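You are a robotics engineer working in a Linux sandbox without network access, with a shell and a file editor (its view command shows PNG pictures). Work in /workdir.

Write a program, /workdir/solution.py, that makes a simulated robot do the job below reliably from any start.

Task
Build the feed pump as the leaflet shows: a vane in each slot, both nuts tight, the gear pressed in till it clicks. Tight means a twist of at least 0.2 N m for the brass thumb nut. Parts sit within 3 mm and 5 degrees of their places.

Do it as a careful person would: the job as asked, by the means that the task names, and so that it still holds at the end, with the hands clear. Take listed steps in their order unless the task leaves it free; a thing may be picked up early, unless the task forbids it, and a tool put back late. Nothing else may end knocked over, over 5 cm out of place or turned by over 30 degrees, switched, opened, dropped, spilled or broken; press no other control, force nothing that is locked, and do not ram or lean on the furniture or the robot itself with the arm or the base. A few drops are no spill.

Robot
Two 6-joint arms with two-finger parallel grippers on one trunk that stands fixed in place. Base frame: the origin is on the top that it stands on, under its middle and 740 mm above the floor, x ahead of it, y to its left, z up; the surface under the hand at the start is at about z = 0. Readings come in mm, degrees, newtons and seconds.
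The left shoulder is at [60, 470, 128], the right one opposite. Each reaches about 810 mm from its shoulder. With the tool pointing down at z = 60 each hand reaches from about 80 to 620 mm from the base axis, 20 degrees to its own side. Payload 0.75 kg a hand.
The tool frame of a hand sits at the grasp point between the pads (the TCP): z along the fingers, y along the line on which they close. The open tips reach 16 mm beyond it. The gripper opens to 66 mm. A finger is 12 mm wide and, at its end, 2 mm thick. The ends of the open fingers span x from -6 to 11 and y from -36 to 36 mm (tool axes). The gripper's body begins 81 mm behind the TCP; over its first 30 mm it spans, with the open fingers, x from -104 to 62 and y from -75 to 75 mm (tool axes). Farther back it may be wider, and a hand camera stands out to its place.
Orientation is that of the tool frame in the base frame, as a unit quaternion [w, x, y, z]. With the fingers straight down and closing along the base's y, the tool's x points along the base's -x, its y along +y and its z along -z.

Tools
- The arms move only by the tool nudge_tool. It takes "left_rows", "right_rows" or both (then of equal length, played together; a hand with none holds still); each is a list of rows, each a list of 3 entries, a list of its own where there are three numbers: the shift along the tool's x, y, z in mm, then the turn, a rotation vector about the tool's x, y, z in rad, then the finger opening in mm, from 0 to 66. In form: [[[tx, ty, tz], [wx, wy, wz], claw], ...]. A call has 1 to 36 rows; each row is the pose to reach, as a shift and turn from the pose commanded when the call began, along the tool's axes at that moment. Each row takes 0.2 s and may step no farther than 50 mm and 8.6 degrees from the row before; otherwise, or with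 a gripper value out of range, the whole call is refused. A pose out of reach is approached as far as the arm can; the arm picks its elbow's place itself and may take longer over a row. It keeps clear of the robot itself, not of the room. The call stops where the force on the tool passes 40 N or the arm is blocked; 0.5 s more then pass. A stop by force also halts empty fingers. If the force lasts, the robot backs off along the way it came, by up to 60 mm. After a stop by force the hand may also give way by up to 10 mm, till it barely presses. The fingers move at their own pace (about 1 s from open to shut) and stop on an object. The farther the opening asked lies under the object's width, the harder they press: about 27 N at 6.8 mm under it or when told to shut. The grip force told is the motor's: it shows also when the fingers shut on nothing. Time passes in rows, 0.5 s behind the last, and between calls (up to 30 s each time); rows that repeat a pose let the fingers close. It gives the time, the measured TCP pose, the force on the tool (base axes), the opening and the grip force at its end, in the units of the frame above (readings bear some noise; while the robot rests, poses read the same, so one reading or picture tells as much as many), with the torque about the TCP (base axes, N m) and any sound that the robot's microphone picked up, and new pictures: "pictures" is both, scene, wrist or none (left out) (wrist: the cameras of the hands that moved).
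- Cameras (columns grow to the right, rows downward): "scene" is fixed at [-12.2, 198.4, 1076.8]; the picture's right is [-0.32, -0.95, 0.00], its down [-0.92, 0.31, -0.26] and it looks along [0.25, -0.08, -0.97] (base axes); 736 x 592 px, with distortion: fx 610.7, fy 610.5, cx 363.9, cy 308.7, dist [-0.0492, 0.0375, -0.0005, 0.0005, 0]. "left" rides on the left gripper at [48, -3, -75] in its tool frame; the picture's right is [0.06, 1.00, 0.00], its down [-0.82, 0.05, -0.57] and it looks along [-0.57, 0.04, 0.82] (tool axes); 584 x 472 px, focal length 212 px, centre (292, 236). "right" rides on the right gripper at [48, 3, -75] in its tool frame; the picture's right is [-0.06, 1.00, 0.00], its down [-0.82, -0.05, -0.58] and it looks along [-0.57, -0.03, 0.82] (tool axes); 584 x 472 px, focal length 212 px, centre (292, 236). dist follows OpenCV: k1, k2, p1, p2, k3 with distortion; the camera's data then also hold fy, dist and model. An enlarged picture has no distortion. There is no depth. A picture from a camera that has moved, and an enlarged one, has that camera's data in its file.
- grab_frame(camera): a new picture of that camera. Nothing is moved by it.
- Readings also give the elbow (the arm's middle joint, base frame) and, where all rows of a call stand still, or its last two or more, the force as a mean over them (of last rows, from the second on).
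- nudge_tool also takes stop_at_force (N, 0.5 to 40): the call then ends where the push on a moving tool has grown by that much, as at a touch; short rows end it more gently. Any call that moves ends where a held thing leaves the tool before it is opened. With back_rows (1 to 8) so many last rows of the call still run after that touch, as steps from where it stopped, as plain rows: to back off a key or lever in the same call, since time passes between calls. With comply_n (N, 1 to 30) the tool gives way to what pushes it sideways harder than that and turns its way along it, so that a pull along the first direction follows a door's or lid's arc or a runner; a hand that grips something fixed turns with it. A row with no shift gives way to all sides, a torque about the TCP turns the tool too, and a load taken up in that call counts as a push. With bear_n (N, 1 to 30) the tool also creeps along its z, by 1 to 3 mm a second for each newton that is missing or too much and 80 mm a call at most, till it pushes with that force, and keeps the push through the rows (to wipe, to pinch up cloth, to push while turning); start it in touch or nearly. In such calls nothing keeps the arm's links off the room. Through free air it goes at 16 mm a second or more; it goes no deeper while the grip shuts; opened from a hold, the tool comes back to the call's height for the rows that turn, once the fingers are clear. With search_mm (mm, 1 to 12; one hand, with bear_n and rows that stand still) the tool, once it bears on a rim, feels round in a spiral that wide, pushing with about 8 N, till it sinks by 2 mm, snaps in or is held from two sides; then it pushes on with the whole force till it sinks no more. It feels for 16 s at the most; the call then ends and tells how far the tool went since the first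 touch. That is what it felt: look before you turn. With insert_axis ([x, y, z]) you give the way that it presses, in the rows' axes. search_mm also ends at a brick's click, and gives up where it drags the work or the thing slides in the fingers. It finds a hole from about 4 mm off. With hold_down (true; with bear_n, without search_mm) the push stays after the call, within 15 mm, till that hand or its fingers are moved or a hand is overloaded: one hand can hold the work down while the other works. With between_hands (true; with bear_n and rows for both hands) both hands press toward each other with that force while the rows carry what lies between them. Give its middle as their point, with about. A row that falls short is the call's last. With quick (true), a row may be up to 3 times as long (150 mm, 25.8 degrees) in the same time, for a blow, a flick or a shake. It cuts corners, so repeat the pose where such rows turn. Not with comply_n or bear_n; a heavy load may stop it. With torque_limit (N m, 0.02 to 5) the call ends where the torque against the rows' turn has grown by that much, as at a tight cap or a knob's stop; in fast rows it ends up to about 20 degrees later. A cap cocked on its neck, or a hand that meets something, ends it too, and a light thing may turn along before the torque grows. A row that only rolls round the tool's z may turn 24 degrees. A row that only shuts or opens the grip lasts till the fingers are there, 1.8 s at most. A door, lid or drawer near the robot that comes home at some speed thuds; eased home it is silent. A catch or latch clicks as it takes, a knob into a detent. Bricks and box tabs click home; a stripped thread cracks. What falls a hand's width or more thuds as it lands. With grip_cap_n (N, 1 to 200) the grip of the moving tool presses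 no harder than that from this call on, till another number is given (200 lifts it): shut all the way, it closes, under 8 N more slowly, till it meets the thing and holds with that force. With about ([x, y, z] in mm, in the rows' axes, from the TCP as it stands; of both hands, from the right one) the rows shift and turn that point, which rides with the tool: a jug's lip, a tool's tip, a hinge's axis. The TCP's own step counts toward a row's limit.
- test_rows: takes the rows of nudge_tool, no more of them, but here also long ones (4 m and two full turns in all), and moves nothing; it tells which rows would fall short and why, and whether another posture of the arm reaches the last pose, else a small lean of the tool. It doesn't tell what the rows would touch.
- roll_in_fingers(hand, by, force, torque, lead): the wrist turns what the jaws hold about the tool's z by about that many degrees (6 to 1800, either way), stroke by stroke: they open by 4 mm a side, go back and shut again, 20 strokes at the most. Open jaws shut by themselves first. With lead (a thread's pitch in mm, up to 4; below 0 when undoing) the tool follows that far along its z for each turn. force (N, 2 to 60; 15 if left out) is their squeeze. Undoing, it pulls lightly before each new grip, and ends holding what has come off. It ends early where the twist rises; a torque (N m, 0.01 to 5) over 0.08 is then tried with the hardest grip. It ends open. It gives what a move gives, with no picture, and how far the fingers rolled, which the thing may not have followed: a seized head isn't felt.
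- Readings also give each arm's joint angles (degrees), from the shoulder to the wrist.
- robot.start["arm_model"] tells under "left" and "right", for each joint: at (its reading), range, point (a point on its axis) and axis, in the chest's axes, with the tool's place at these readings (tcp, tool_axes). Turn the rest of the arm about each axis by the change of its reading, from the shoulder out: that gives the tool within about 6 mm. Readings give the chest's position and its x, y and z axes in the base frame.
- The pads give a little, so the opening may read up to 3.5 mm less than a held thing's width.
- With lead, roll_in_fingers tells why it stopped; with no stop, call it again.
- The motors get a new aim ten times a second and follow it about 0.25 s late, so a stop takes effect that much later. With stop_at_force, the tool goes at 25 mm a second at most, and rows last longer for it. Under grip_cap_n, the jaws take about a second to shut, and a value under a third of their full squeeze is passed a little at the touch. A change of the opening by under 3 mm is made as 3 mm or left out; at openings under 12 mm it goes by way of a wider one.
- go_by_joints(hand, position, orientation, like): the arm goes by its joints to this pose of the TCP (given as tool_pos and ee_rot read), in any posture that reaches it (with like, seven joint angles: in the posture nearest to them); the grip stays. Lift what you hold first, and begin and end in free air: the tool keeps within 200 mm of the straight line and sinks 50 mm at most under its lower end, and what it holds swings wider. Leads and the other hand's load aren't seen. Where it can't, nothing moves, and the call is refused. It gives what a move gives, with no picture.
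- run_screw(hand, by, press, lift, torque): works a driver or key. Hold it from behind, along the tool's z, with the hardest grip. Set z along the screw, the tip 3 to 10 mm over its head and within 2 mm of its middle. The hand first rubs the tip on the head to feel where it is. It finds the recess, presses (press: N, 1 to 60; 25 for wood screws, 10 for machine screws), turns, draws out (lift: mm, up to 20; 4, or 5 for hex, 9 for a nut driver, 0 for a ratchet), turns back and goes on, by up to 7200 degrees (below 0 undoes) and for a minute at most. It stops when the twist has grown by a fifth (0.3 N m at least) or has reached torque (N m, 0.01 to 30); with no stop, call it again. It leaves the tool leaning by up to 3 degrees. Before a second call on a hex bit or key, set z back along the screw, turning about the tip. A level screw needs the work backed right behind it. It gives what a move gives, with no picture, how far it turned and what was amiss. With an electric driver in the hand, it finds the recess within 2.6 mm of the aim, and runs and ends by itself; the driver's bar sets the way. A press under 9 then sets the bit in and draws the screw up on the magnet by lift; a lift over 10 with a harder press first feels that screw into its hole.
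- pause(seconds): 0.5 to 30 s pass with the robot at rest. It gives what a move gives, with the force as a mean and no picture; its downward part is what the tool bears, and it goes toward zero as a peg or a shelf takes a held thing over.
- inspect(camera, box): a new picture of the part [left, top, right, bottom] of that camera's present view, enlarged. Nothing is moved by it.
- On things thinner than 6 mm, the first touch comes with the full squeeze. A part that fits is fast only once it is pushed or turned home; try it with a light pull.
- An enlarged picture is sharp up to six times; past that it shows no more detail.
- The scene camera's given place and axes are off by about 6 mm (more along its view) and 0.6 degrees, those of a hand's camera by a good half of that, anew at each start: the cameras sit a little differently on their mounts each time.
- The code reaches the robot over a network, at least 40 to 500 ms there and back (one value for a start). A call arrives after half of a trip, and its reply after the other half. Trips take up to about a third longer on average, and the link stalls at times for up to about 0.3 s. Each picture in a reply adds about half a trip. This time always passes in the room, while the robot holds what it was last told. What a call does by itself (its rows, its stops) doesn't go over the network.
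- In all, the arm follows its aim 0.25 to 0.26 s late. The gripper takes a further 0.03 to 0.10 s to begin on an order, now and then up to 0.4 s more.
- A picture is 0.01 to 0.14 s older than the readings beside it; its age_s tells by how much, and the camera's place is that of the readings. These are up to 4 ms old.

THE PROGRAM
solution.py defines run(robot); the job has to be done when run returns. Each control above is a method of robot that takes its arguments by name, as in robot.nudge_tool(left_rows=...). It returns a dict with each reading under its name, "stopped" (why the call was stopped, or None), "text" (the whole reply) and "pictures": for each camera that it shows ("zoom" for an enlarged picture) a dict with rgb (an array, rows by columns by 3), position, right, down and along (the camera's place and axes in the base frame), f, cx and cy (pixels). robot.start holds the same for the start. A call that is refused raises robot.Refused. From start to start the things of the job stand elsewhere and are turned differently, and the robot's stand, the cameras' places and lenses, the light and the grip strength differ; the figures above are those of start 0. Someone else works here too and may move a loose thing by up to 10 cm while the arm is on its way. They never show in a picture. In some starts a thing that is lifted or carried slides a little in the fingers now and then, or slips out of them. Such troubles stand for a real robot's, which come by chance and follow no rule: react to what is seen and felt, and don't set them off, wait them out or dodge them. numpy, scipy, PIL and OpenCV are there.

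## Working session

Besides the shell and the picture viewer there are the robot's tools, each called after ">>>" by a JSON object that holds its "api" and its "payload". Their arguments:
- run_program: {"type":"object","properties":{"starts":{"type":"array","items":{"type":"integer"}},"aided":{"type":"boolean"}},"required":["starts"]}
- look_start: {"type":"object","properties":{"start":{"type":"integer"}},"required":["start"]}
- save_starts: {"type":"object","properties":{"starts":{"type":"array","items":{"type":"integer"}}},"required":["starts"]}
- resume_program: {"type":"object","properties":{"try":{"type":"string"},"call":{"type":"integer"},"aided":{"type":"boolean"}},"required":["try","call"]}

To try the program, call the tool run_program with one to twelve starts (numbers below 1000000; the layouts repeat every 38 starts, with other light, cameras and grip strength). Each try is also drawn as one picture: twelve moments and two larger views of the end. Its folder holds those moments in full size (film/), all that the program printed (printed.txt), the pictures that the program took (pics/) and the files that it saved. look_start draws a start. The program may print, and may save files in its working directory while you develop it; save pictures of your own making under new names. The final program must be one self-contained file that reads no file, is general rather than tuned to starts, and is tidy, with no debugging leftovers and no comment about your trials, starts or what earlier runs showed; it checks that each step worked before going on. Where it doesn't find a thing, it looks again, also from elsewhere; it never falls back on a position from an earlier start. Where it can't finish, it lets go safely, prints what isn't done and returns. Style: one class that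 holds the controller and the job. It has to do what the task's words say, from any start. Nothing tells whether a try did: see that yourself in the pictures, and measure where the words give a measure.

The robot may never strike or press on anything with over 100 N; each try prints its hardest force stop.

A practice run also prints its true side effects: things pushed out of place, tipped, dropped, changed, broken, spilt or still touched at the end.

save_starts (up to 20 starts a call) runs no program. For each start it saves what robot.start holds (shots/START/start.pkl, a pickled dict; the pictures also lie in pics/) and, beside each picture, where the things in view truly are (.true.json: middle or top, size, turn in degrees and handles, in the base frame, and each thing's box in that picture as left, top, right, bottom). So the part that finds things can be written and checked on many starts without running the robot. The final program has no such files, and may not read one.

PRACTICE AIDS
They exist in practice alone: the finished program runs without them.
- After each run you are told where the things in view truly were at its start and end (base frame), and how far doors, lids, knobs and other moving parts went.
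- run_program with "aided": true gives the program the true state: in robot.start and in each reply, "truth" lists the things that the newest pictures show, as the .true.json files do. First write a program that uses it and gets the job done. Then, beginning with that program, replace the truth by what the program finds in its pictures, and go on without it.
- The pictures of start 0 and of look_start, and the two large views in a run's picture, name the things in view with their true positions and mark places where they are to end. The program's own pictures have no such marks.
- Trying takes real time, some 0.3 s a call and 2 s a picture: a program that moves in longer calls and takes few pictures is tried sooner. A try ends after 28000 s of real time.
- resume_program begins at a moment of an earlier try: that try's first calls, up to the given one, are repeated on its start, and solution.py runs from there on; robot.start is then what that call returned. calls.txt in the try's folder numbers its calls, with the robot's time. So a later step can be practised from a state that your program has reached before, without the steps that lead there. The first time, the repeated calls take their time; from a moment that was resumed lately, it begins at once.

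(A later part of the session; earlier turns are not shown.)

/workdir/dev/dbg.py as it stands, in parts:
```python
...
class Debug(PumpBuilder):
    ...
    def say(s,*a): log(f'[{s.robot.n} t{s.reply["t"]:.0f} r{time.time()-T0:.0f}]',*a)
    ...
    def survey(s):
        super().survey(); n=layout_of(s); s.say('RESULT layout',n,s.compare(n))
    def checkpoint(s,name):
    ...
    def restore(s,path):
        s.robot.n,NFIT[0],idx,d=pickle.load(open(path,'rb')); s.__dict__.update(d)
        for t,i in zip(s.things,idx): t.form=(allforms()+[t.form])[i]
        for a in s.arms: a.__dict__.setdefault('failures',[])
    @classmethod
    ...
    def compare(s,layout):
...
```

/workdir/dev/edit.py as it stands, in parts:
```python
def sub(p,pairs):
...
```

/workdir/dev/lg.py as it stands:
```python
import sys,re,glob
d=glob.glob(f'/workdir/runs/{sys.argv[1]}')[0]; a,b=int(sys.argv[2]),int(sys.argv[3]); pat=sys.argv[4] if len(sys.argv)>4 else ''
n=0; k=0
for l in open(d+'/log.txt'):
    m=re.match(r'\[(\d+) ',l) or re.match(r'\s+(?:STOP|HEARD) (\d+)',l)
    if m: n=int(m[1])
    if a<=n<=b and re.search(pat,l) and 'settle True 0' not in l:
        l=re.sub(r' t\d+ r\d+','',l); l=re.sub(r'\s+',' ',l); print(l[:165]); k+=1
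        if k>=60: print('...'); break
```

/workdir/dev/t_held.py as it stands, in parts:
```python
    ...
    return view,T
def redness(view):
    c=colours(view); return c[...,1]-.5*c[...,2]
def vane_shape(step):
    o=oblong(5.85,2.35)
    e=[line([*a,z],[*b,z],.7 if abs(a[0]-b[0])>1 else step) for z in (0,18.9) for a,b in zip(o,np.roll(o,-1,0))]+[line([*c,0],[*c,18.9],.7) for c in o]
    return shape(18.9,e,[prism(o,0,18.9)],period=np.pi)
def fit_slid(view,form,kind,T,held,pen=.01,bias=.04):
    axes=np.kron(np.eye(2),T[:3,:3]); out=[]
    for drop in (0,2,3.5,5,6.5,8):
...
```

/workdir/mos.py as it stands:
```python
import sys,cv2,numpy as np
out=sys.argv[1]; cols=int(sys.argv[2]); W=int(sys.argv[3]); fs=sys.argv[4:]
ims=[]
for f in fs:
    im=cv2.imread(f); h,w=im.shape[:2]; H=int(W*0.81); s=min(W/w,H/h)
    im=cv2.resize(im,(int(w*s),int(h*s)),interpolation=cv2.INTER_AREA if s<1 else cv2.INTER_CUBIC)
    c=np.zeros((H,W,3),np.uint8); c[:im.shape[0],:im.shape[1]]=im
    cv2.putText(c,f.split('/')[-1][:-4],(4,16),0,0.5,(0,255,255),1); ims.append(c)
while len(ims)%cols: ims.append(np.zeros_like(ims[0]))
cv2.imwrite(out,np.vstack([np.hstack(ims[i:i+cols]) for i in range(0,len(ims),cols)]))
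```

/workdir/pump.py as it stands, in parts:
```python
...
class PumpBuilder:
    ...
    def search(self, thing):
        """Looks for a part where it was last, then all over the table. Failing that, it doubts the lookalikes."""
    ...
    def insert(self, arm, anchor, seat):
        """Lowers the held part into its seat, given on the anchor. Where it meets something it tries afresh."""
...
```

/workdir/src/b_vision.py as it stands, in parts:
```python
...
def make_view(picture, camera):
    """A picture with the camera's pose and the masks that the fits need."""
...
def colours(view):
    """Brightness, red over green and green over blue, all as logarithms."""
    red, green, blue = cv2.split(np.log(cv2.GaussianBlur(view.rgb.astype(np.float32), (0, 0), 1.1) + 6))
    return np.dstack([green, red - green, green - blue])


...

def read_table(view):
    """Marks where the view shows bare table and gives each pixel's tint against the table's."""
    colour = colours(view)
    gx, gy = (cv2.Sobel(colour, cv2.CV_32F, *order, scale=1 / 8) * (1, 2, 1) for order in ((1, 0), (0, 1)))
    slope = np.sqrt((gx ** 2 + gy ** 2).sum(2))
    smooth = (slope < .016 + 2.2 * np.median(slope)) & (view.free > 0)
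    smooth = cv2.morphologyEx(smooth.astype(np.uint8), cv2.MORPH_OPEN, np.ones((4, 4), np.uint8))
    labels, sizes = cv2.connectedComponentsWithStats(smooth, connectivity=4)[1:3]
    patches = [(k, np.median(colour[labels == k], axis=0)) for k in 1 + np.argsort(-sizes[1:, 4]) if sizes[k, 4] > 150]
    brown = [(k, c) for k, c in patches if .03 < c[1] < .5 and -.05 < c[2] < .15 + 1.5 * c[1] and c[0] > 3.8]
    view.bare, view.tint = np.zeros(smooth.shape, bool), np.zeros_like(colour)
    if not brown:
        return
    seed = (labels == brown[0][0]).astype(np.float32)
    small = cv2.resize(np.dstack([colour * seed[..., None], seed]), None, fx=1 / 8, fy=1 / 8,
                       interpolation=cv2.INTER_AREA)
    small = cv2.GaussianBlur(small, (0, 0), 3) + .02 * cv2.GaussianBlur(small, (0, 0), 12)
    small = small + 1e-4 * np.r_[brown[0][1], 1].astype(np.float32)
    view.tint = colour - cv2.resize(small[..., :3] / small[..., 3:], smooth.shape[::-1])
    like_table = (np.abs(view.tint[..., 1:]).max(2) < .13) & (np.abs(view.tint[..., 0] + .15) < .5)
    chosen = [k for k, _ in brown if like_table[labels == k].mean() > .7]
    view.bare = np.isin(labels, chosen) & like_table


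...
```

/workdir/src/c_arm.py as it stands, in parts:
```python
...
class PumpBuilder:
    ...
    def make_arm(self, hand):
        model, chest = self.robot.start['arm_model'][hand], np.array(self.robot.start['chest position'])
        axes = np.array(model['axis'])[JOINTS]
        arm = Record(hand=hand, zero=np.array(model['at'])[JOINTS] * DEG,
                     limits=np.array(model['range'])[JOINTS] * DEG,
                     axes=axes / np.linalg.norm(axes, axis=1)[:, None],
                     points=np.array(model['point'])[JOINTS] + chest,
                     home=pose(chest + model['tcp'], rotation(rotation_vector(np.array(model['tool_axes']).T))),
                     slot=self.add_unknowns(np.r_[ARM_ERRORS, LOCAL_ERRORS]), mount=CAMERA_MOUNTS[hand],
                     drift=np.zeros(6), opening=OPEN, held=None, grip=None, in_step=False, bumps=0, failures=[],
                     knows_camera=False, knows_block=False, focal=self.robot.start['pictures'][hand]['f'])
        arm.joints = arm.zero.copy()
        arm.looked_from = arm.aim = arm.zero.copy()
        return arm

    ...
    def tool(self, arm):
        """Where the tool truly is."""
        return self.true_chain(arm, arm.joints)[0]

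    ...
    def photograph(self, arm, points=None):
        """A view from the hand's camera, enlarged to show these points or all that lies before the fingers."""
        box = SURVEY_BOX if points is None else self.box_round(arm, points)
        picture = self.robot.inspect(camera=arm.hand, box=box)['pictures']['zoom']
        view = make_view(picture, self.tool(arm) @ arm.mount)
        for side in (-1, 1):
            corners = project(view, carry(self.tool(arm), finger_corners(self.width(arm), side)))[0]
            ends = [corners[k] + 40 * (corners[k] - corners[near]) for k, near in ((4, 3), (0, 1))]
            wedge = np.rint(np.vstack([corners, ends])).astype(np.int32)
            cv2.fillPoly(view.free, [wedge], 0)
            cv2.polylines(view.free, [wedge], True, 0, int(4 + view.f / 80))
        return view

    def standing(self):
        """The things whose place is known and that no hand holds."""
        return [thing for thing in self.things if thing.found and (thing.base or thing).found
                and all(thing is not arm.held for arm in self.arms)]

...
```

```bash
cd /workdir; grep -E "TROUBLE|PLAN|ASKEW|STOP|STEP|seated|closed" runs/053_start220/log.txt | cut -c1-200 | sed -n '20,60p'
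```

```text
[200 t311 r236] STEP fit_part vane
[203 t314 r240] PLAN vane left cost 1.1 pick 0.2 lean 0 open 21 from [227.  85.   0.] direct 0.6s
[206 t319 r243] TROUBLE RuntimeError('the vane is not where it was')
[208 t322 r244] STEP fit_part vane
[212 t326 r249] PLAN vane left cost 1.9 pick 1.0 lean 0 open 21 from [227.  84.  -0.] direct 0.4s
[215 t334 r253] TROUBLE RuntimeError('the vane is not where it was')
[217 t338 r254] STEP fit_part vane
[221 t344 r259] PLAN vane left cost 2.5 pick 1.6 lean 0 open 21 from [430.  98.   0.] direct 0.4s
[224 t353 r264] TROUBLE RuntimeError('the vane is not where it was')
[226 t357 r265] STEP fit_part vane
[229 t364 r270] PLAN vane left cost 3.3 pick 1.6 lean -10 open 21 from [227.  85.  -0.] direct 0.4s
[232 t369 r273] TROUBLE RuntimeError('the vane is not where it was')
[234 t372 r274] STEP fit_part vane
[238 t376 r278] PLAN vane left cost 3.4 pick 1.7 lean -10 open 21 from [227.  84.  -0.] direct 0.4s
[243 t387 r285] TROUBLE RuntimeError('the vane is not where it was')
[246 t393 r287] STEP fit_part vane
[250 t399 r292] PLAN vane left cost 4.1 pick 2.4 lean -10 open 21 from [430.  98.   0.] direct 0.4s
[255 t411 r299] TROUBLE RuntimeError('the vane is not where it was')
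[258 t417 r301] STEP fit_part vane
[261 t424 r306] PLAN vane left cost 4.4 pick 1.8 lean -20 open 21 from [227.  84.  -0.] direct 0.4s
[270 t440 r314] closed 3.8
[287 t460 r336] seated vane True
[288 t462 r337] STEP fit_part vane
[288 t462 r337] PLAN vane left cost 5.7 pick 0.9 lean 10 open 21 from [430.  97.   0.] direct 0.3s
[295 t475 r346] closed 3.8
[313 t497 r375] seated vane True
[313 t497 r375] STEP fit_part vane
[313 t497 r375] PLAN vane left cost 9.7 pick 8.7 lean 0 open 21 from [126. -43.   0.] direct 0.1s
[316 t501 r379] TROUBLE RuntimeError('the vane is not where it was')
[318 t505 r381] STEP fit_part vane
[324 t518 r394] PLAN vane left cost 11.2 pick 9.4 lean -10 open 21 from [127. -40.  -0.] direct 0.1s
[330 t535 r407] TROUBLE RuntimeError('the vane is not where it was')
[333 t540 r410] STEP fit_part vane
[339 t554 r424] PLAN vane left cost 5.8 pick 2.7 lean -20 open 28 from [127. -40.  -0.] ('spot', array([378., 160.,   0.]), np.float64(1.0)) 1.5s
[343 t569 r436] TROUBLE RuntimeError('the vane is not where it was')
[345 t572 r438] STEP fit_part vane
[351 t585 r451] PLAN vane left cost 6.7 pick 4.5 lean -10 open 28 from [126. -40.  -0.] ('spot', array([414., 124.,   0.]), np.float64(1.0)) 1.7s
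[355 t601 r462] TROUBLE RuntimeError('the vane is not where it was')
[357 t604 r464] STEP fit_part vane
[363 t618 r477] PLAN vane right cost 1.5 pick 0.2 lean 0 open 28 from [127. -40.  -0.] ('spot', array([174.,  28.,   0.]), np.float64(1.0)) 2.3s
[374 t638 r490] closed 10.8
```

```bash
cd /workdir && python dev/lg.py 053_start220 200 232 | cut -c1-190 | head -40;  python dev/lg.py 053_start220 380 446 "sight|TROUBLE|PLAN" | cut -c1-190 | head -24
```

```text
[200] STEP fit_part vane 
[202] sight l block True #103 score 0.74 seen 0.81 inn [-0.41 -0.13 -0.35 -0.03 0.34 0.06] at [305.4 49.6 -0. -90.1] 
[202] finds l #104 ['vane 0.79 a0.98'] 
[203] ident vane -> vane #105 ['vane 0.72/0.84', 'vane 0.72/0.84', 'vane 0.72/0.84'] seen 1.00 [430. 98. 0.] 
[203] enter vane True new [ 0. 0. 0.17 -0.52 0.23 -0. ] 
[203] PLAN vane left cost 1.1 pick 0.2 lean 0 open 21 from [227. 85. 0.] direct 0.6s 
[205] sight l vane False #106 score 0.19 seen 1.00 inn None at [227.2 85. 0. 167.1] 
[206] sight l vane False #107 score 0.21 seen 1.00 inn None at [227.2 85. 0. 167.1] 
[206] TROUBLE RuntimeError('the vane is not where it was') 
[206] CHECKPOINT 07 
[208] STEP fit_part vane 
[210] sight l block True #108 score 0.63 seen 0.81 inn [ 0.24 -0.32 -1.28 0.14 0.24 0.08] at [305.4 49.6 -0. -90.1] 
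[210] finds l #109 ['vane 0.75 a0.93', 'vane~1 0.48 a1.00'] 
[211] ident vane -> vane #110 ['vane 0.64/0.79', 'vane 0.29/0.21', 'vane~0 0.28/0.23'] seen 1.00 [227. 84. -5.] 
[211] enter vane True new [ 0. 0. -5.07 1.61 1.24 -0.02] 
[212] ident vane -> vane #111 ['vane 0.64/0.76', 'vane 0.63/0.74', 'vane~0 0.29/0.24'] seen 1.00 [227. 84. -4.] 
[212] enter vane True old [ 0.03 -0.2 -4.02 1.56 1.3 0.19] 
[212] PLAN vane left cost 1.9 pick 1.0 lean 0 open 21 from [227. 84. -0.] direct 0.4s 
[214] sight l vane False #112 score 0.18 seen 1.00 inn None at [227.3 84.4 -0. 168. ] 
[215] sight l vane False #113 score 0.18 seen 1.00 inn None at [227.3 84.4 -0. 168. ] 
[215] TROUBLE RuntimeError('the vane is not where it was') 
[215] CHECKPOINT 08 
[217] STEP fit_part vane 
[219] sight l block True #114 score 0.64 seen 0.80 inn [ 0.36 0.09 -1.24 0.22 0.19 0.07] at [305.4 49.5 -0. -90.1] 
[219] finds l #115 ['vane 0.75 a0.93', 'vane~1 0.49 a1.00'] 
[220] ident vane -> vane #116 ['vane 0.63/0.68', 'vane 0.48/0.33', 'vane~0 0.30/0.23'] seen 1.00 [227. 85. -4.] 
[220] enter vane True new [ 0. 0. -4.17 1.46 1.1 -0.01] 
[221] ident vane -> vane #117 ['vane 0.64/0.81', 'vane 0.63/0.80', 'vane~0 0.31/0.49'] seen 1.00 [227. 85. -3.] 
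[221] enter vane True old [ 0.04 0.01 -3.12 1.46 0.97 -1.12] 
[221] PLAN vane left cost 2.5 pick 1.6 lean 0 open 21 from [430. 98. 0.] direct 0.4s 
[223] sight l vane False #118 score 0.29 seen 1.00 inn None at [430. 97.8 0. 120.2] 
[224] sight l vane False #119 score 0.29 seen 1.00 inn None at [430. 97.8 0. 120.2] 
[224] TROUBLE RuntimeError('the vane is not where it was') 
[224] CHECKPOINT 09 
[226] STEP fit_part vane 
[228] sight l block True #120 score 0.74 seen 0.80 inn [-0.43 -0.1 -0.04 -0.17 0.31 0.12] at [305.4 49.4 -0. -90. ] 
[228] finds l #121 ['vane 0.80 a0.97'] 
[229] ident vane -> vane #122 ['vane 0.72/0.83', 'vane 0.71/0.83', 'vane~0 0.38/0.37'] seen 1.00 [430. 98. 0.] 
[229] enter vane True new [ 0. 0. 0.46 -0.66 0.17 -0. ] 
[229] PLAN vane left cost 3.3 pick 1.6 lean -10 open 21 from [227. 85. -0.] direct 0.4s 
[390] sight l block True #187 score 0.76 seen 0.76 inn [ 0.39 0.09 1.01 0.06 -0.32 -0.08] at [305.8 50.2 -0. -90.1] 
[391] PLAN vane left cost 1.3 pick 0.3 lean 0 open 21 from [175. 30. 0.] direct 0.1s 
[393] sight l vane False #190 score 0.12 seen 1.00 inn None at [174.6 29.8 0. 1.4] 
[394] sight l vane False #191 score 0.12 seen 1.00 inn None at [174.6 29.8 0. 1.4] 
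[394] TROUBLE RuntimeError('the vane is not where it was') 
[398] sight l block True #192 score 0.75 seen 0.77 inn [ 0.72 0.78 1.01 0.1 -0.33 0.02] at [305.8 50.2 -0. -90.1] 
[399] PLAN vane left cost 1.7 pick 0.7 lean 0 open 21 from [175. 30. 0.] direct 0.1s 
[401] sight l vane False #195 score 0.15 seen 1.00 inn None at [174.5 30. 0. 1.3] 
[402] sight l vane False #196 score 0.15 seen 1.00 inn None at [174.5 30. 0. 1.3] 
[402] TROUBLE RuntimeError('the vane is not where it was') 
[406] sight l block True #197 score 0.75 seen 0.77 inn [ 1.22 0.48 1.24 0.08 -0.41 -0.05] at [305.8 50.1 -0. -90.1] 
[407] PLAN vane left cost 6.1 pick 1.3 lean 10 open 21 from [175. 30. -0.] direct 0.1s 
[409] sight l vane False #200 score 0.28 seen 1.00 inn None at [175.3 30. -0. 1. ] 
[410] sight l vane False #201 score 0.25 seen 1.00 inn None at [175.3 30. -0. 1. ] 
[410] TROUBLE RuntimeError('the vane is not where it was') 
[414] sight l block True #202 score 0.76 seen 0.77 inn [ 0.23 0.19 0.83 0.04 -0.29 -0.11] at [305.8 50.1 -0. -90.1] 
[415] PLAN vane left cost 6.3 pick 5.3 lean 0 open 21 from [175. 30. 0.] direct 0.1s 
[417] sight l vane False #205 score 0.12 seen 1.00 inn None at [174.6 29.8 0. 1.4] 
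[418] sight l vane False #206 score 0.13 seen 1.00 inn None at [174.6 29.8 0. 1.4] 
[418] TROUBLE RuntimeError('the vane is not where it was') 
[422] sight l block True #207 score 0.76 seen 0.77 inn [ 0.41 0.1 0.4 -0. -0.22 -0.02] at [305.9 50.1 -0. -90.1] 
[424] PLAN vane left cost 6.5 pick 1.6 lean 10 open 21 from [175. 30. 0.] direct 0.1s 
[426] sight l vane False #211 score 0.12 seen 1.00 inn None at [174.6 29.9 0. 0.9] 
[427] sight l vane False #212 score 0.11 seen 1.00 inn None at [174.6 29.9 0. 0.9] 
```

```bash
cd /workdir && python mos.py /tmp/m.png 3 500 runs/053_start220/f105_* runs/053_start220/f106_* runs/053_start220/f118_* runs/053_start220/f190_* runs/053_start220/f200_* runs/053_start220/f110_*
```

```text
(no output)
```

View /tmp/m.png

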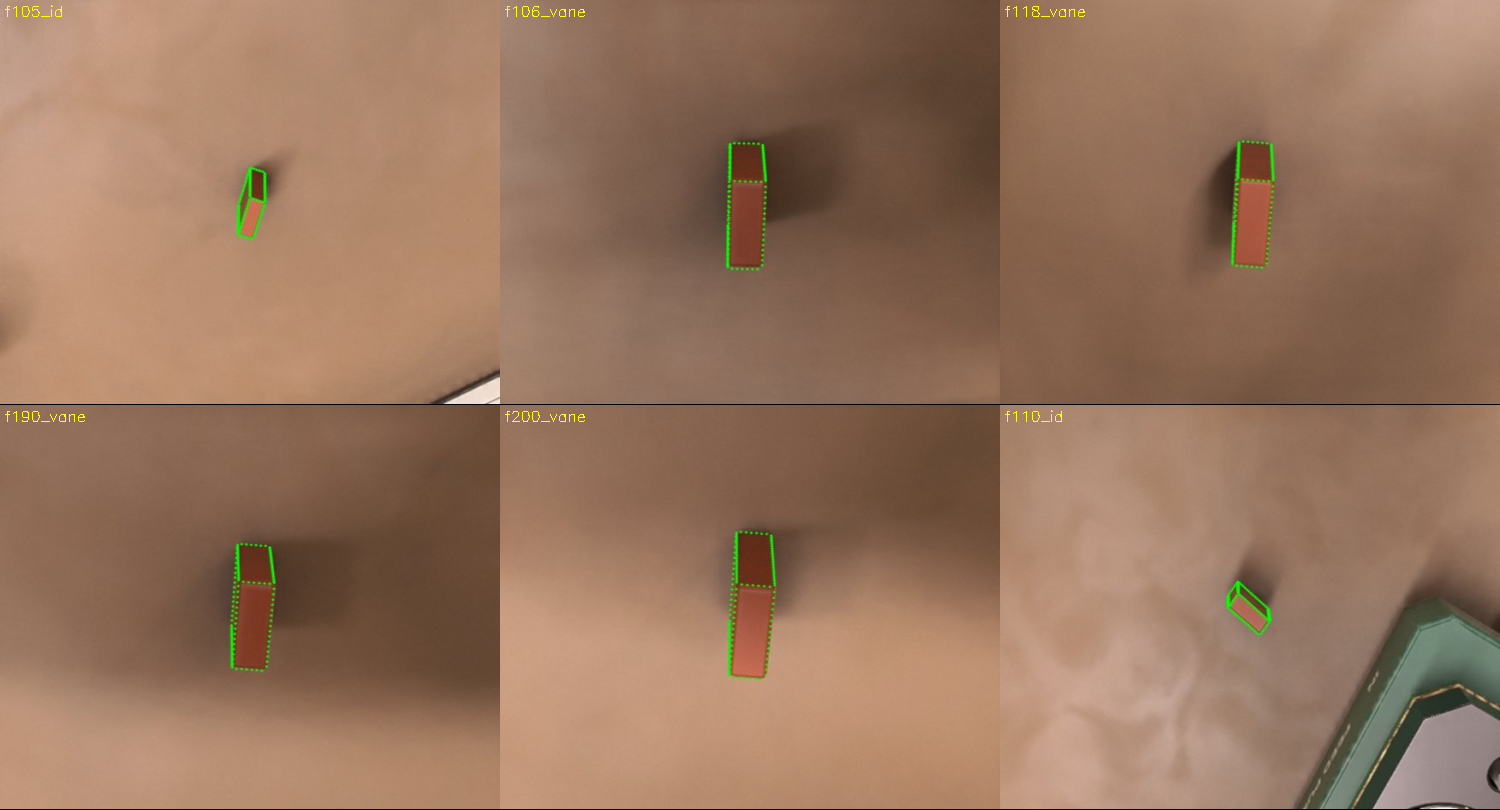

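```bash
cd /workdir && cat > dev/a_red.py <<'E'
import glob,re,cv2,numpy as np,os,collections
np.set_printoptions(precision=2,suppress=True)
def col(rgb):
    r,g,b=cv2.split(np.log(cv2.GaussianBlur(rgb.astype(np.float32),(0,0),1.1)+6)); return np.dstack([g,r-g,g-b])
rows=[]
for d in sorted(glob.glob('runs/03[69]_*')+glob.glob('runs/04[0-9]_*')+glob.glob('runs/053_*')):
    if not os.path.exists(d+'/log.txt'): continue
    acc=collections.defaultdict(list)
    for l in open(d+'/log.txt'):
        m=re.search(r'sight (l|r) vane\S* (True|False) #(\d+) score',l)
        if not m: continue
        f=f'{d}/f{int(m[3]):03d}_vane.jpg'
        if not os.path.exists(f) or len(acc[m[1]])>5: continue
        im=cv2.imread(f)[...,::-1]; g=(im[...,1].astype(int)-im[...,0]>90)&(im[...,1].astype(int)-im[...,2]>90)&(im[...,1]>190)
        if g.sum()<50: continue
        hull=cv2.convexHull(np.argwhere(g)[:,::-1].astype(np.int32)); M=np.zeros(g.shape,np.uint8); cv2.fillPoly(M,[hull],1)
        inner=(cv2.erode(M,np.ones((9,9),np.uint8))>0)&~(cv2.dilate(g.astype(np.uint8),np.ones((9,9),np.uint8))>0)
        near=(cv2.dilate(M,np.ones((121,121),np.uint8))>0)&~(cv2.dilate(M,np.ones((21,21),np.uint8))>0)
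        if inner.sum()<50: continue
        c=col(im); R=c@(0,1,-.5)
        if np.median(R[inner])<.1: continue
        acc[m[1]].append([np.median(R[near]),np.percentile(R[near],98),np.percentile(R[inner],10),np.median(R[inner]),*np.median(c[near],0)[1:],*np.median(c[inner],0)[1:]])
    for h,a in acc.items():
        if a: a=np.array(a); rows.append((d[5:],h,np.r_[np.median(a[:,0]),a[:,1].max(),a[:,2].min(),np.median(a[:,3:],0)]))
rows.sort(key=lambda r:r[2][0])
for r in rows[:6]+rows[len(rows)//2-2:len(rows)//2+2]+rows[-14:]: print(*r)
A=np.array([r[2] for r in rows]); print(len(A)); 
for n,v in (('table',A[:,0]),('t98-t',A[:,1]-A[:,0]),('v10-t',A[:,2]-A[:,0]),('v-t',A[:,3]-A[:,0]),('v10',A[:,2])): print(n,np.percentile(v,[0,5,50,95,100]))
E
python dev/a_red.py; grep -n "red_parts\|red_overlap\|tint" src/*.py | cut -c1-170
```

```text
042_start159 r [0.03 0.06 0.21 0.35 0.14 0.21 0.51 0.31]
049_start158 r [0.07 0.12 0.22 0.33 0.15 0.17 0.43 0.22]
053_start219 l [0.07 0.13 0.25 0.38 0.18 0.22 0.53 0.3 ]
053_start221 l [0.07 0.11 0.27 0.35 0.18 0.23 0.49 0.26]
036_start78 l [0.07 0.1  0.28 0.4  0.23 0.32 0.63 0.48]
042_start178 l [0.07 0.1  0.25 0.39 0.18 0.22 0.57 0.36]
036_start78 r [0.1  0.13 0.29 0.43 0.25 0.29 0.65 0.43]
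053_start230 r [0.1  0.14 0.17 0.43 0.22 0.23 0.61 0.38]
036_start113 r [0.11 0.14 0.3  0.4  0.25 0.28 0.6  0.37]
053_start228 l [0.11 0.16 0.33 0.42 0.21 0.21 0.58 0.31]
049_start161 l [0.13 0.17 0.39 0.46 0.26 0.25 0.67 0.41]
040_start116 l [0.13 0.17 0.38 0.47 0.26 0.24 0.65 0.37]
036_start110 l [0.14 0.18 0.35 0.45 0.27 0.27 0.68 0.44]
042_start176 l [0.14 0.2  0.39 0.46 0.29 0.3  0.66 0.39]
042_start174 l [0.14 0.19 0.33 0.45 0.25 0.21 0.61 0.31]
049_start176 l [0.14 0.2  0.38 0.46 0.3  0.3  0.66 0.39]
053_start225 r [0.14 0.17 0.37 0.43 0.28 0.27 0.65 0.45]
043_start199 l [0.15 0.19 0.38 0.47 0.25 0.21 0.67 0.38]
049_start179 r [0.15 0.19 0.1  0.47 0.25 0.2  0.63 0.33]
036_start97 l [0.15 0.18 0.39 0.48 0.29 0.28 0.7  0.41]
053_start220 r [0.15 0.18 0.32 0.44 0.29 0.27 0.65 0.42]
042_start179 r [0.15 0.19 0.4  0.48 0.26 0.21 0.66 0.34]
053_start220 l [0.16 0.21 0.38 0.45 0.25 0.19 0.56 0.22]
043_start198 r [0.16 0.2  0.39 0.5  0.27 0.2  0.67 0.36]
102
table [0.03 0.07 0.11 0.15 0.16]
t98-t [0.02 0.03 0.04 0.06 1.22]
v10-t [-0.05  0.15  0.21  0.26  0.31]
v-t [0.24 0.26 0.31 0.33 0.35]
v10 [0.08 0.21 0.32 0.39 0.4 ]
src/b_vision.py:187:def tint_at(view, points):
src/b_vision.py:188:    """The median tint at those of the points that are in sight."""
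src/b_vision.py:190:    return np.median(sample(view.tint, project(view, points[None])[0])[0], axis=0) if len(points) else np.zeros(3)
src/b_vision.py:199:def red_parts(view):
src/b_vision.py:205:    """Marks where the view shows bare table and gives each pixel's tint against the table's."""
src/b_vision.py:214:    view.bare, view.tint = np.zeros(smooth.shape, bool), np.zeros_like(colour)
src/b_vision.py:222:    view.tint = colour - cv2.resize(small[..., :3] / small[..., 3:], smooth.shape[::-1])
src/b_vision.py:223:    like_table = (np.abs(view.tint[..., 1:]).max(2) < .13) & (np.abs(view.tint[..., 0] + .15) < .5)
src/b_vision.py:228:def red_overlap(view, form, T):
src/b_vision.py:231:    red = near & red_parts(view)
src/b_vision.py:247:        red = clutter & (view.tint[..., 1] > .17) & (view.tint[..., 2] > -.15)
src/b_vision.py:303:        if tint_at(view, carry(start, np.c_[oblong(52, 32, 12), np.full(8, 31)]))[1] > -.3:
src/b_vision.py:305:        if tint_at(view, carry(start, fitting))[1] < tint_at(view, carry(turned_round(start), fitting))[1]:
src/c_arm.py:514:            fit.score *= min(1, red_overlap(view, thing.form, fit.pose) / .7)
src/c_arm.py:530:        axes, red, best = np.kron(np.eye(2), T[:3, :3]), red_parts(view), .35
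src/d_survey.py:104:        fit.score *= min(1, red_overlap(view, form, fit.pose) / .8) if kind == 'vane' else 1
src/f_job.py:173:            seated = sample(red_parts(view).astype(np.uint8), project(view, top)[0]).mean() > .6
```

```bash
cd /workdir && python - <<'E'
import sys; sys.path.insert(0,'dev')
from edit import sub
sub('src/b_vision.py',[
('''def red_parts(view):
    """Where the view shows the red of the vanes, which bronze, brass and the table do not reach."""
    return colours(view) @ (0, 1, -.5) > .17
''','''def redness(view):
    return colours(view) @ (0, 1, -.5)


def red_parts(view):
    """Where the view shows the red of the vanes, which bronze, brass and the table do not reach."""
    return redness(view) > view.table_redness + .1
''')])
sub('src/c_arm.py',[
("""                     knows_camera=False, knows_block=False, focal=self.robot.start['pictures'][hand]['f'])
""","""                     knows_camera=False, knows_block=False, focal=self.robot.start['pictures'][hand]['f'],
                     table_redness=[.11])
"""),
("""        view = make_view(picture, self.tool(arm) @ arm.mount)
""","""        view = make_view(picture, self.tool(arm) @ arm.mount)
        view.table_redness = np.median(arm.table_redness)
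""")])
sub('src/d_survey.py',[
("""        read_table(view)
        for thing in self.standing():
""","""        read_table(view)
        if view.bare.any():
            arm.table_redness.append(np.median(redness(view)[view.bare]))
        for thing in self.standing():
""")])
sub('dev/dbg.py',[("for a in s.arms: a.__dict__.setdefault('failures',[])","for a in s.arms: a.__dict__.setdefault('table_redness',[.11])"),
("s.say('RESULT layout',n,s.compare(n))","s.say('RESULT layout',n,s.compare(n),'red',[np.percentile(a.table_redness[1:],[0,50,100]) for a in s.arms])")])
E
bash dev/build.sh; python dev/summ.py 053 | cut -c1-250 | head -40
```

```text
053_start219 layout 29 err 5.9 6.9 | plrvvvvcnng [[40, 0.28, 29.4], [33, 0.29, 29.5]] relays 2 nosight 3 [736 t1356 r1467] END The pump is built.
053_start220 layout 30 err 4.2 6.1 | plrvvv [] relays 3 nosight 37 [446 t776 r601] END Giving up, as it went wrong too often. Not done: fit a vane, fit a cover, fit a nut, fit a
      [198 t307 r234] TROUBLE RuntimeError('the vane is not where it was')
      [206 t319 r243] TROUBLE RuntimeError('the vane is not where it was')
      [215 t334 r253] TROUBLE RuntimeError('the vane is not where it was')
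      [224 t353 r264] TROUBLE RuntimeError('the vane is not where it was')
      [232 t369 r273] TROUBLE RuntimeError('the vane is not where it was')
      [243 t387 r285] TROUBLE RuntimeError('the vane is not where it was')
      [255 t411 r299] TROUBLE RuntimeError('the vane is not where it was')
      [316 t501 r379] TROUBLE RuntimeError('the vane is not where it was')
      [330 t535 r407] TROUBLE RuntimeError('the vane is not where it was')
      [343 t569 r436] TROUBLE RuntimeError('the vane is not where it was')
      [355 t601 r462] TROUBLE RuntimeError('the vane is not where it was')
      [394 t678 r523] TROUBLE RuntimeError('the vane is not where it was')
      [402 t693 r535] TROUBLE RuntimeError('the vane is not where it was')
      [410 t708 r548] TROUBLE RuntimeError('the vane is not where it was')
      [418 t721 r559] TROUBLE RuntimeError('the vane is not where it was')
      [427 t736 r571] TROUBLE RuntimeError('the vane is not where it was')
      [435 t752 r583] TROUBLE RuntimeError('the vane is not where it was')
      [443 t766 r595] TROUBLE RuntimeError('the vane is not where it was')
053_start221 layout 31 err 4.1 6.6 | plrvvvvcnng [[30, 0.32, 32.7], [35, 0.31, 32.7]] relays 4 nosight 3 [769 t1483 r1391] END The pump is built.
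053_start222 layout 32 err 3.1 4.5 | plrvvvvcnng [[29, 0.32, 33.5], [30, 0.33, 33.3]] relays 2 nosight 3 [654 t1236 r1242] END The pump is built.
053_start223 layout 33 err 3.5 4.4 | plrvvvvcnng [[39, 0.26, 29.7], [35, 0.27, 30.0]] relays 0 nosight 3 [705 t1445 r1547] END The pump is built.
053_start224 layout 34 err 3.2 4.7 | plrvvvvcnng [[32, 0.35, 33.2], [31, 0.31, 32.9]] relays 4 nosight 5 [660 t1273 r1275] END The pump is built.
      [465 t880 r903] TROUBLE RuntimeError('the nut is not where it was')
053_start225 layout 35 err 2.8 6.9 | plrvvvvcnng [[29, 0.35, 32.8], [27, 0.35, 33.6]] relays 5 nosight 3 [702 t1200 r1215] END The pump is built.
053_start226 layout 36 err 3.1 8.4 | plrvvvvcnng [[29, 0.33, 33.1], [32, 0.33, 32.9]] relays 4 nosight 4 [695 t1371 r1284] END The pump is built.
      [370 t706 r534] TROUBLE RuntimeError('the fingers did not get hold of the cover')
      [392 t738 r560] TROUBLE RuntimeError('the fingers did not get hold of the cover')
053_start227 layout 37 err 10.6 14.6 | plrvvvvcnng [[35, 0.3, 29.7], [35, 0.29, 30.1]] relays 4 nosight 5 [816 t1453 r1521] END The pump is built.
      [143 t223 r180] TROUBLE RuntimeError('the rotor is not where it was')
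053_start228 layout 0 err 2.8 7.4 | plrvvvVvcnng [[35, 0.29, 26.7], [37, 0.3, 27.1]] relays 1 nosight 4 [728 t1223 r1397] END The pump is built.
053_start229 layout 1 err 9.7 11.2 | plrvvvvcnng [[30, 0.33, 33.3], [29, 0.32, 32.6]] relays 2 nosight 3 [641 t1151 r1187] END The pump is built.
053_start230 layout 2 err 1.6 4.1 | plrvvvvcnng [[33, 0.3, 26.7], [36, 0.3, 27.2]] relays 4 nosight 4 [848 t1489 r1586] END The pump is built.
```

```bash
cd /workdir && grep -E "TROUBLE|PLAN cover|closed" runs/053_start226/log.txt | cut -c1-200 | sed -n '8,16p'; for s in 219 221 222 223 224 225 226 227 228 229 230; do echo -n "$s: "; grep -c "DIP .* False" runs/053_start$s/log.txt; done | xargs
```

```text
[303 t583 r410] closed 10.9
[329 t641 r463] closed 3.7
[352 t676 r515] PLAN cover left cost 9.2 pick 7.6 lean 20 open 66 from [121. 338.  -0.] direct 0.1s
[370 t706 r534] TROUBLE RuntimeError('the fingers did not get hold of the cover')
[375 t716 r544] PLAN cover left cost 4.8 pick 1.7 lean -20 open 66 from [122. 338.  -0.] ('spot', array([246., 112.,   0.]), np.float64(1.0)) 1.4s
[392 t738 r560] TROUBLE RuntimeError('the fingers did not get hold of the cover')
[398 t747 r570] PLAN cover left cost 8.1 pick 3.7 lean -35 open 66 from [122. 339.  -0.] ('spot', array([282., 124.,   0.]), np.float64(1.0)) 1.3s
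[411 t773 r587] closed 55.3
[427 t804 r617] PLAN cover left cost 1.4 pick 1.4 lean 0 open 66 from [284. 121.  -0.] direct 0.1s
219: 0 221: 0 222: 0 223: 0 224: 0 225: 0 226: 0 227: 0 228: 1 229: 0 230: 0
```

```bash
cd /workdir && python dev/lg.py 053_start226 352 412 "settle|lower|sight l cover|closed|TROUBLE" | cut -c1-170 | head -40
```

```text
[355] sight l cover True #147 score 0.77 seen 0.93 inn [-0.52 -0.45 -0.45 0.35 0.2 0.15] at [121. 337.4 -0. -6.2] 
[357] sight l cover True #148 score 0.74 seen 0.99 inn [ 0.2 0.01 -0.08 0.22 0.11 0.18] at [121.1 337.3 -0. -6.1] 
[369] settle False 12 [ -0.8 0.06 -47.51] -> [ -1.59 4.34 -39.4 1.67 0.64 0.46] 
[370] TROUBLE RuntimeError('the fingers did not get hold of the cover') 
[377] sight l cover True #151 score 0.76 seen 1.00 inn [-0.85 -0.03 -0.49 0.46 -0.13 0.05] at [120.8 337.9 -0. -6.3] 
[379] sight l cover True #152 score 0.77 seen 1.00 inn [ 0.72 -0.59 0.25 0.28 -0.32 0.01] at [121.7 337.7 -0. -6.6] 
[391] settle False 12 [ -0.17 -2.1 -46.88] -> [ 1.11 -1.04 -39.15 0.73 0.2 -0. ] 
[392] TROUBLE RuntimeError('the fingers did not get hold of the cover') 
[400] sight l cover True #155 score 0.77 seen 1.00 inn [-0.61 -0.84 -0.33 0.35 0.4 -0.01] at [121.6 338. -0. -6.6] 
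[402] sight l cover True #156 score 0.74 seen 1.00 inn [ 0.26 -0.18 -0.11 0.14 0.26 -0.02] at [121.8 337.9 -0. -6.6] 
[407] settle True 5 [-0.26 -1.31 -5.09] -> [-0.09 -0.13 1.44 -0.2 -0.33 0.09] 
[410] lower True 3 15.3 -> [-0.4 0.1 -0.1] [-0.1, -0.3, 0.4] 
[411] closed 55.3 
```

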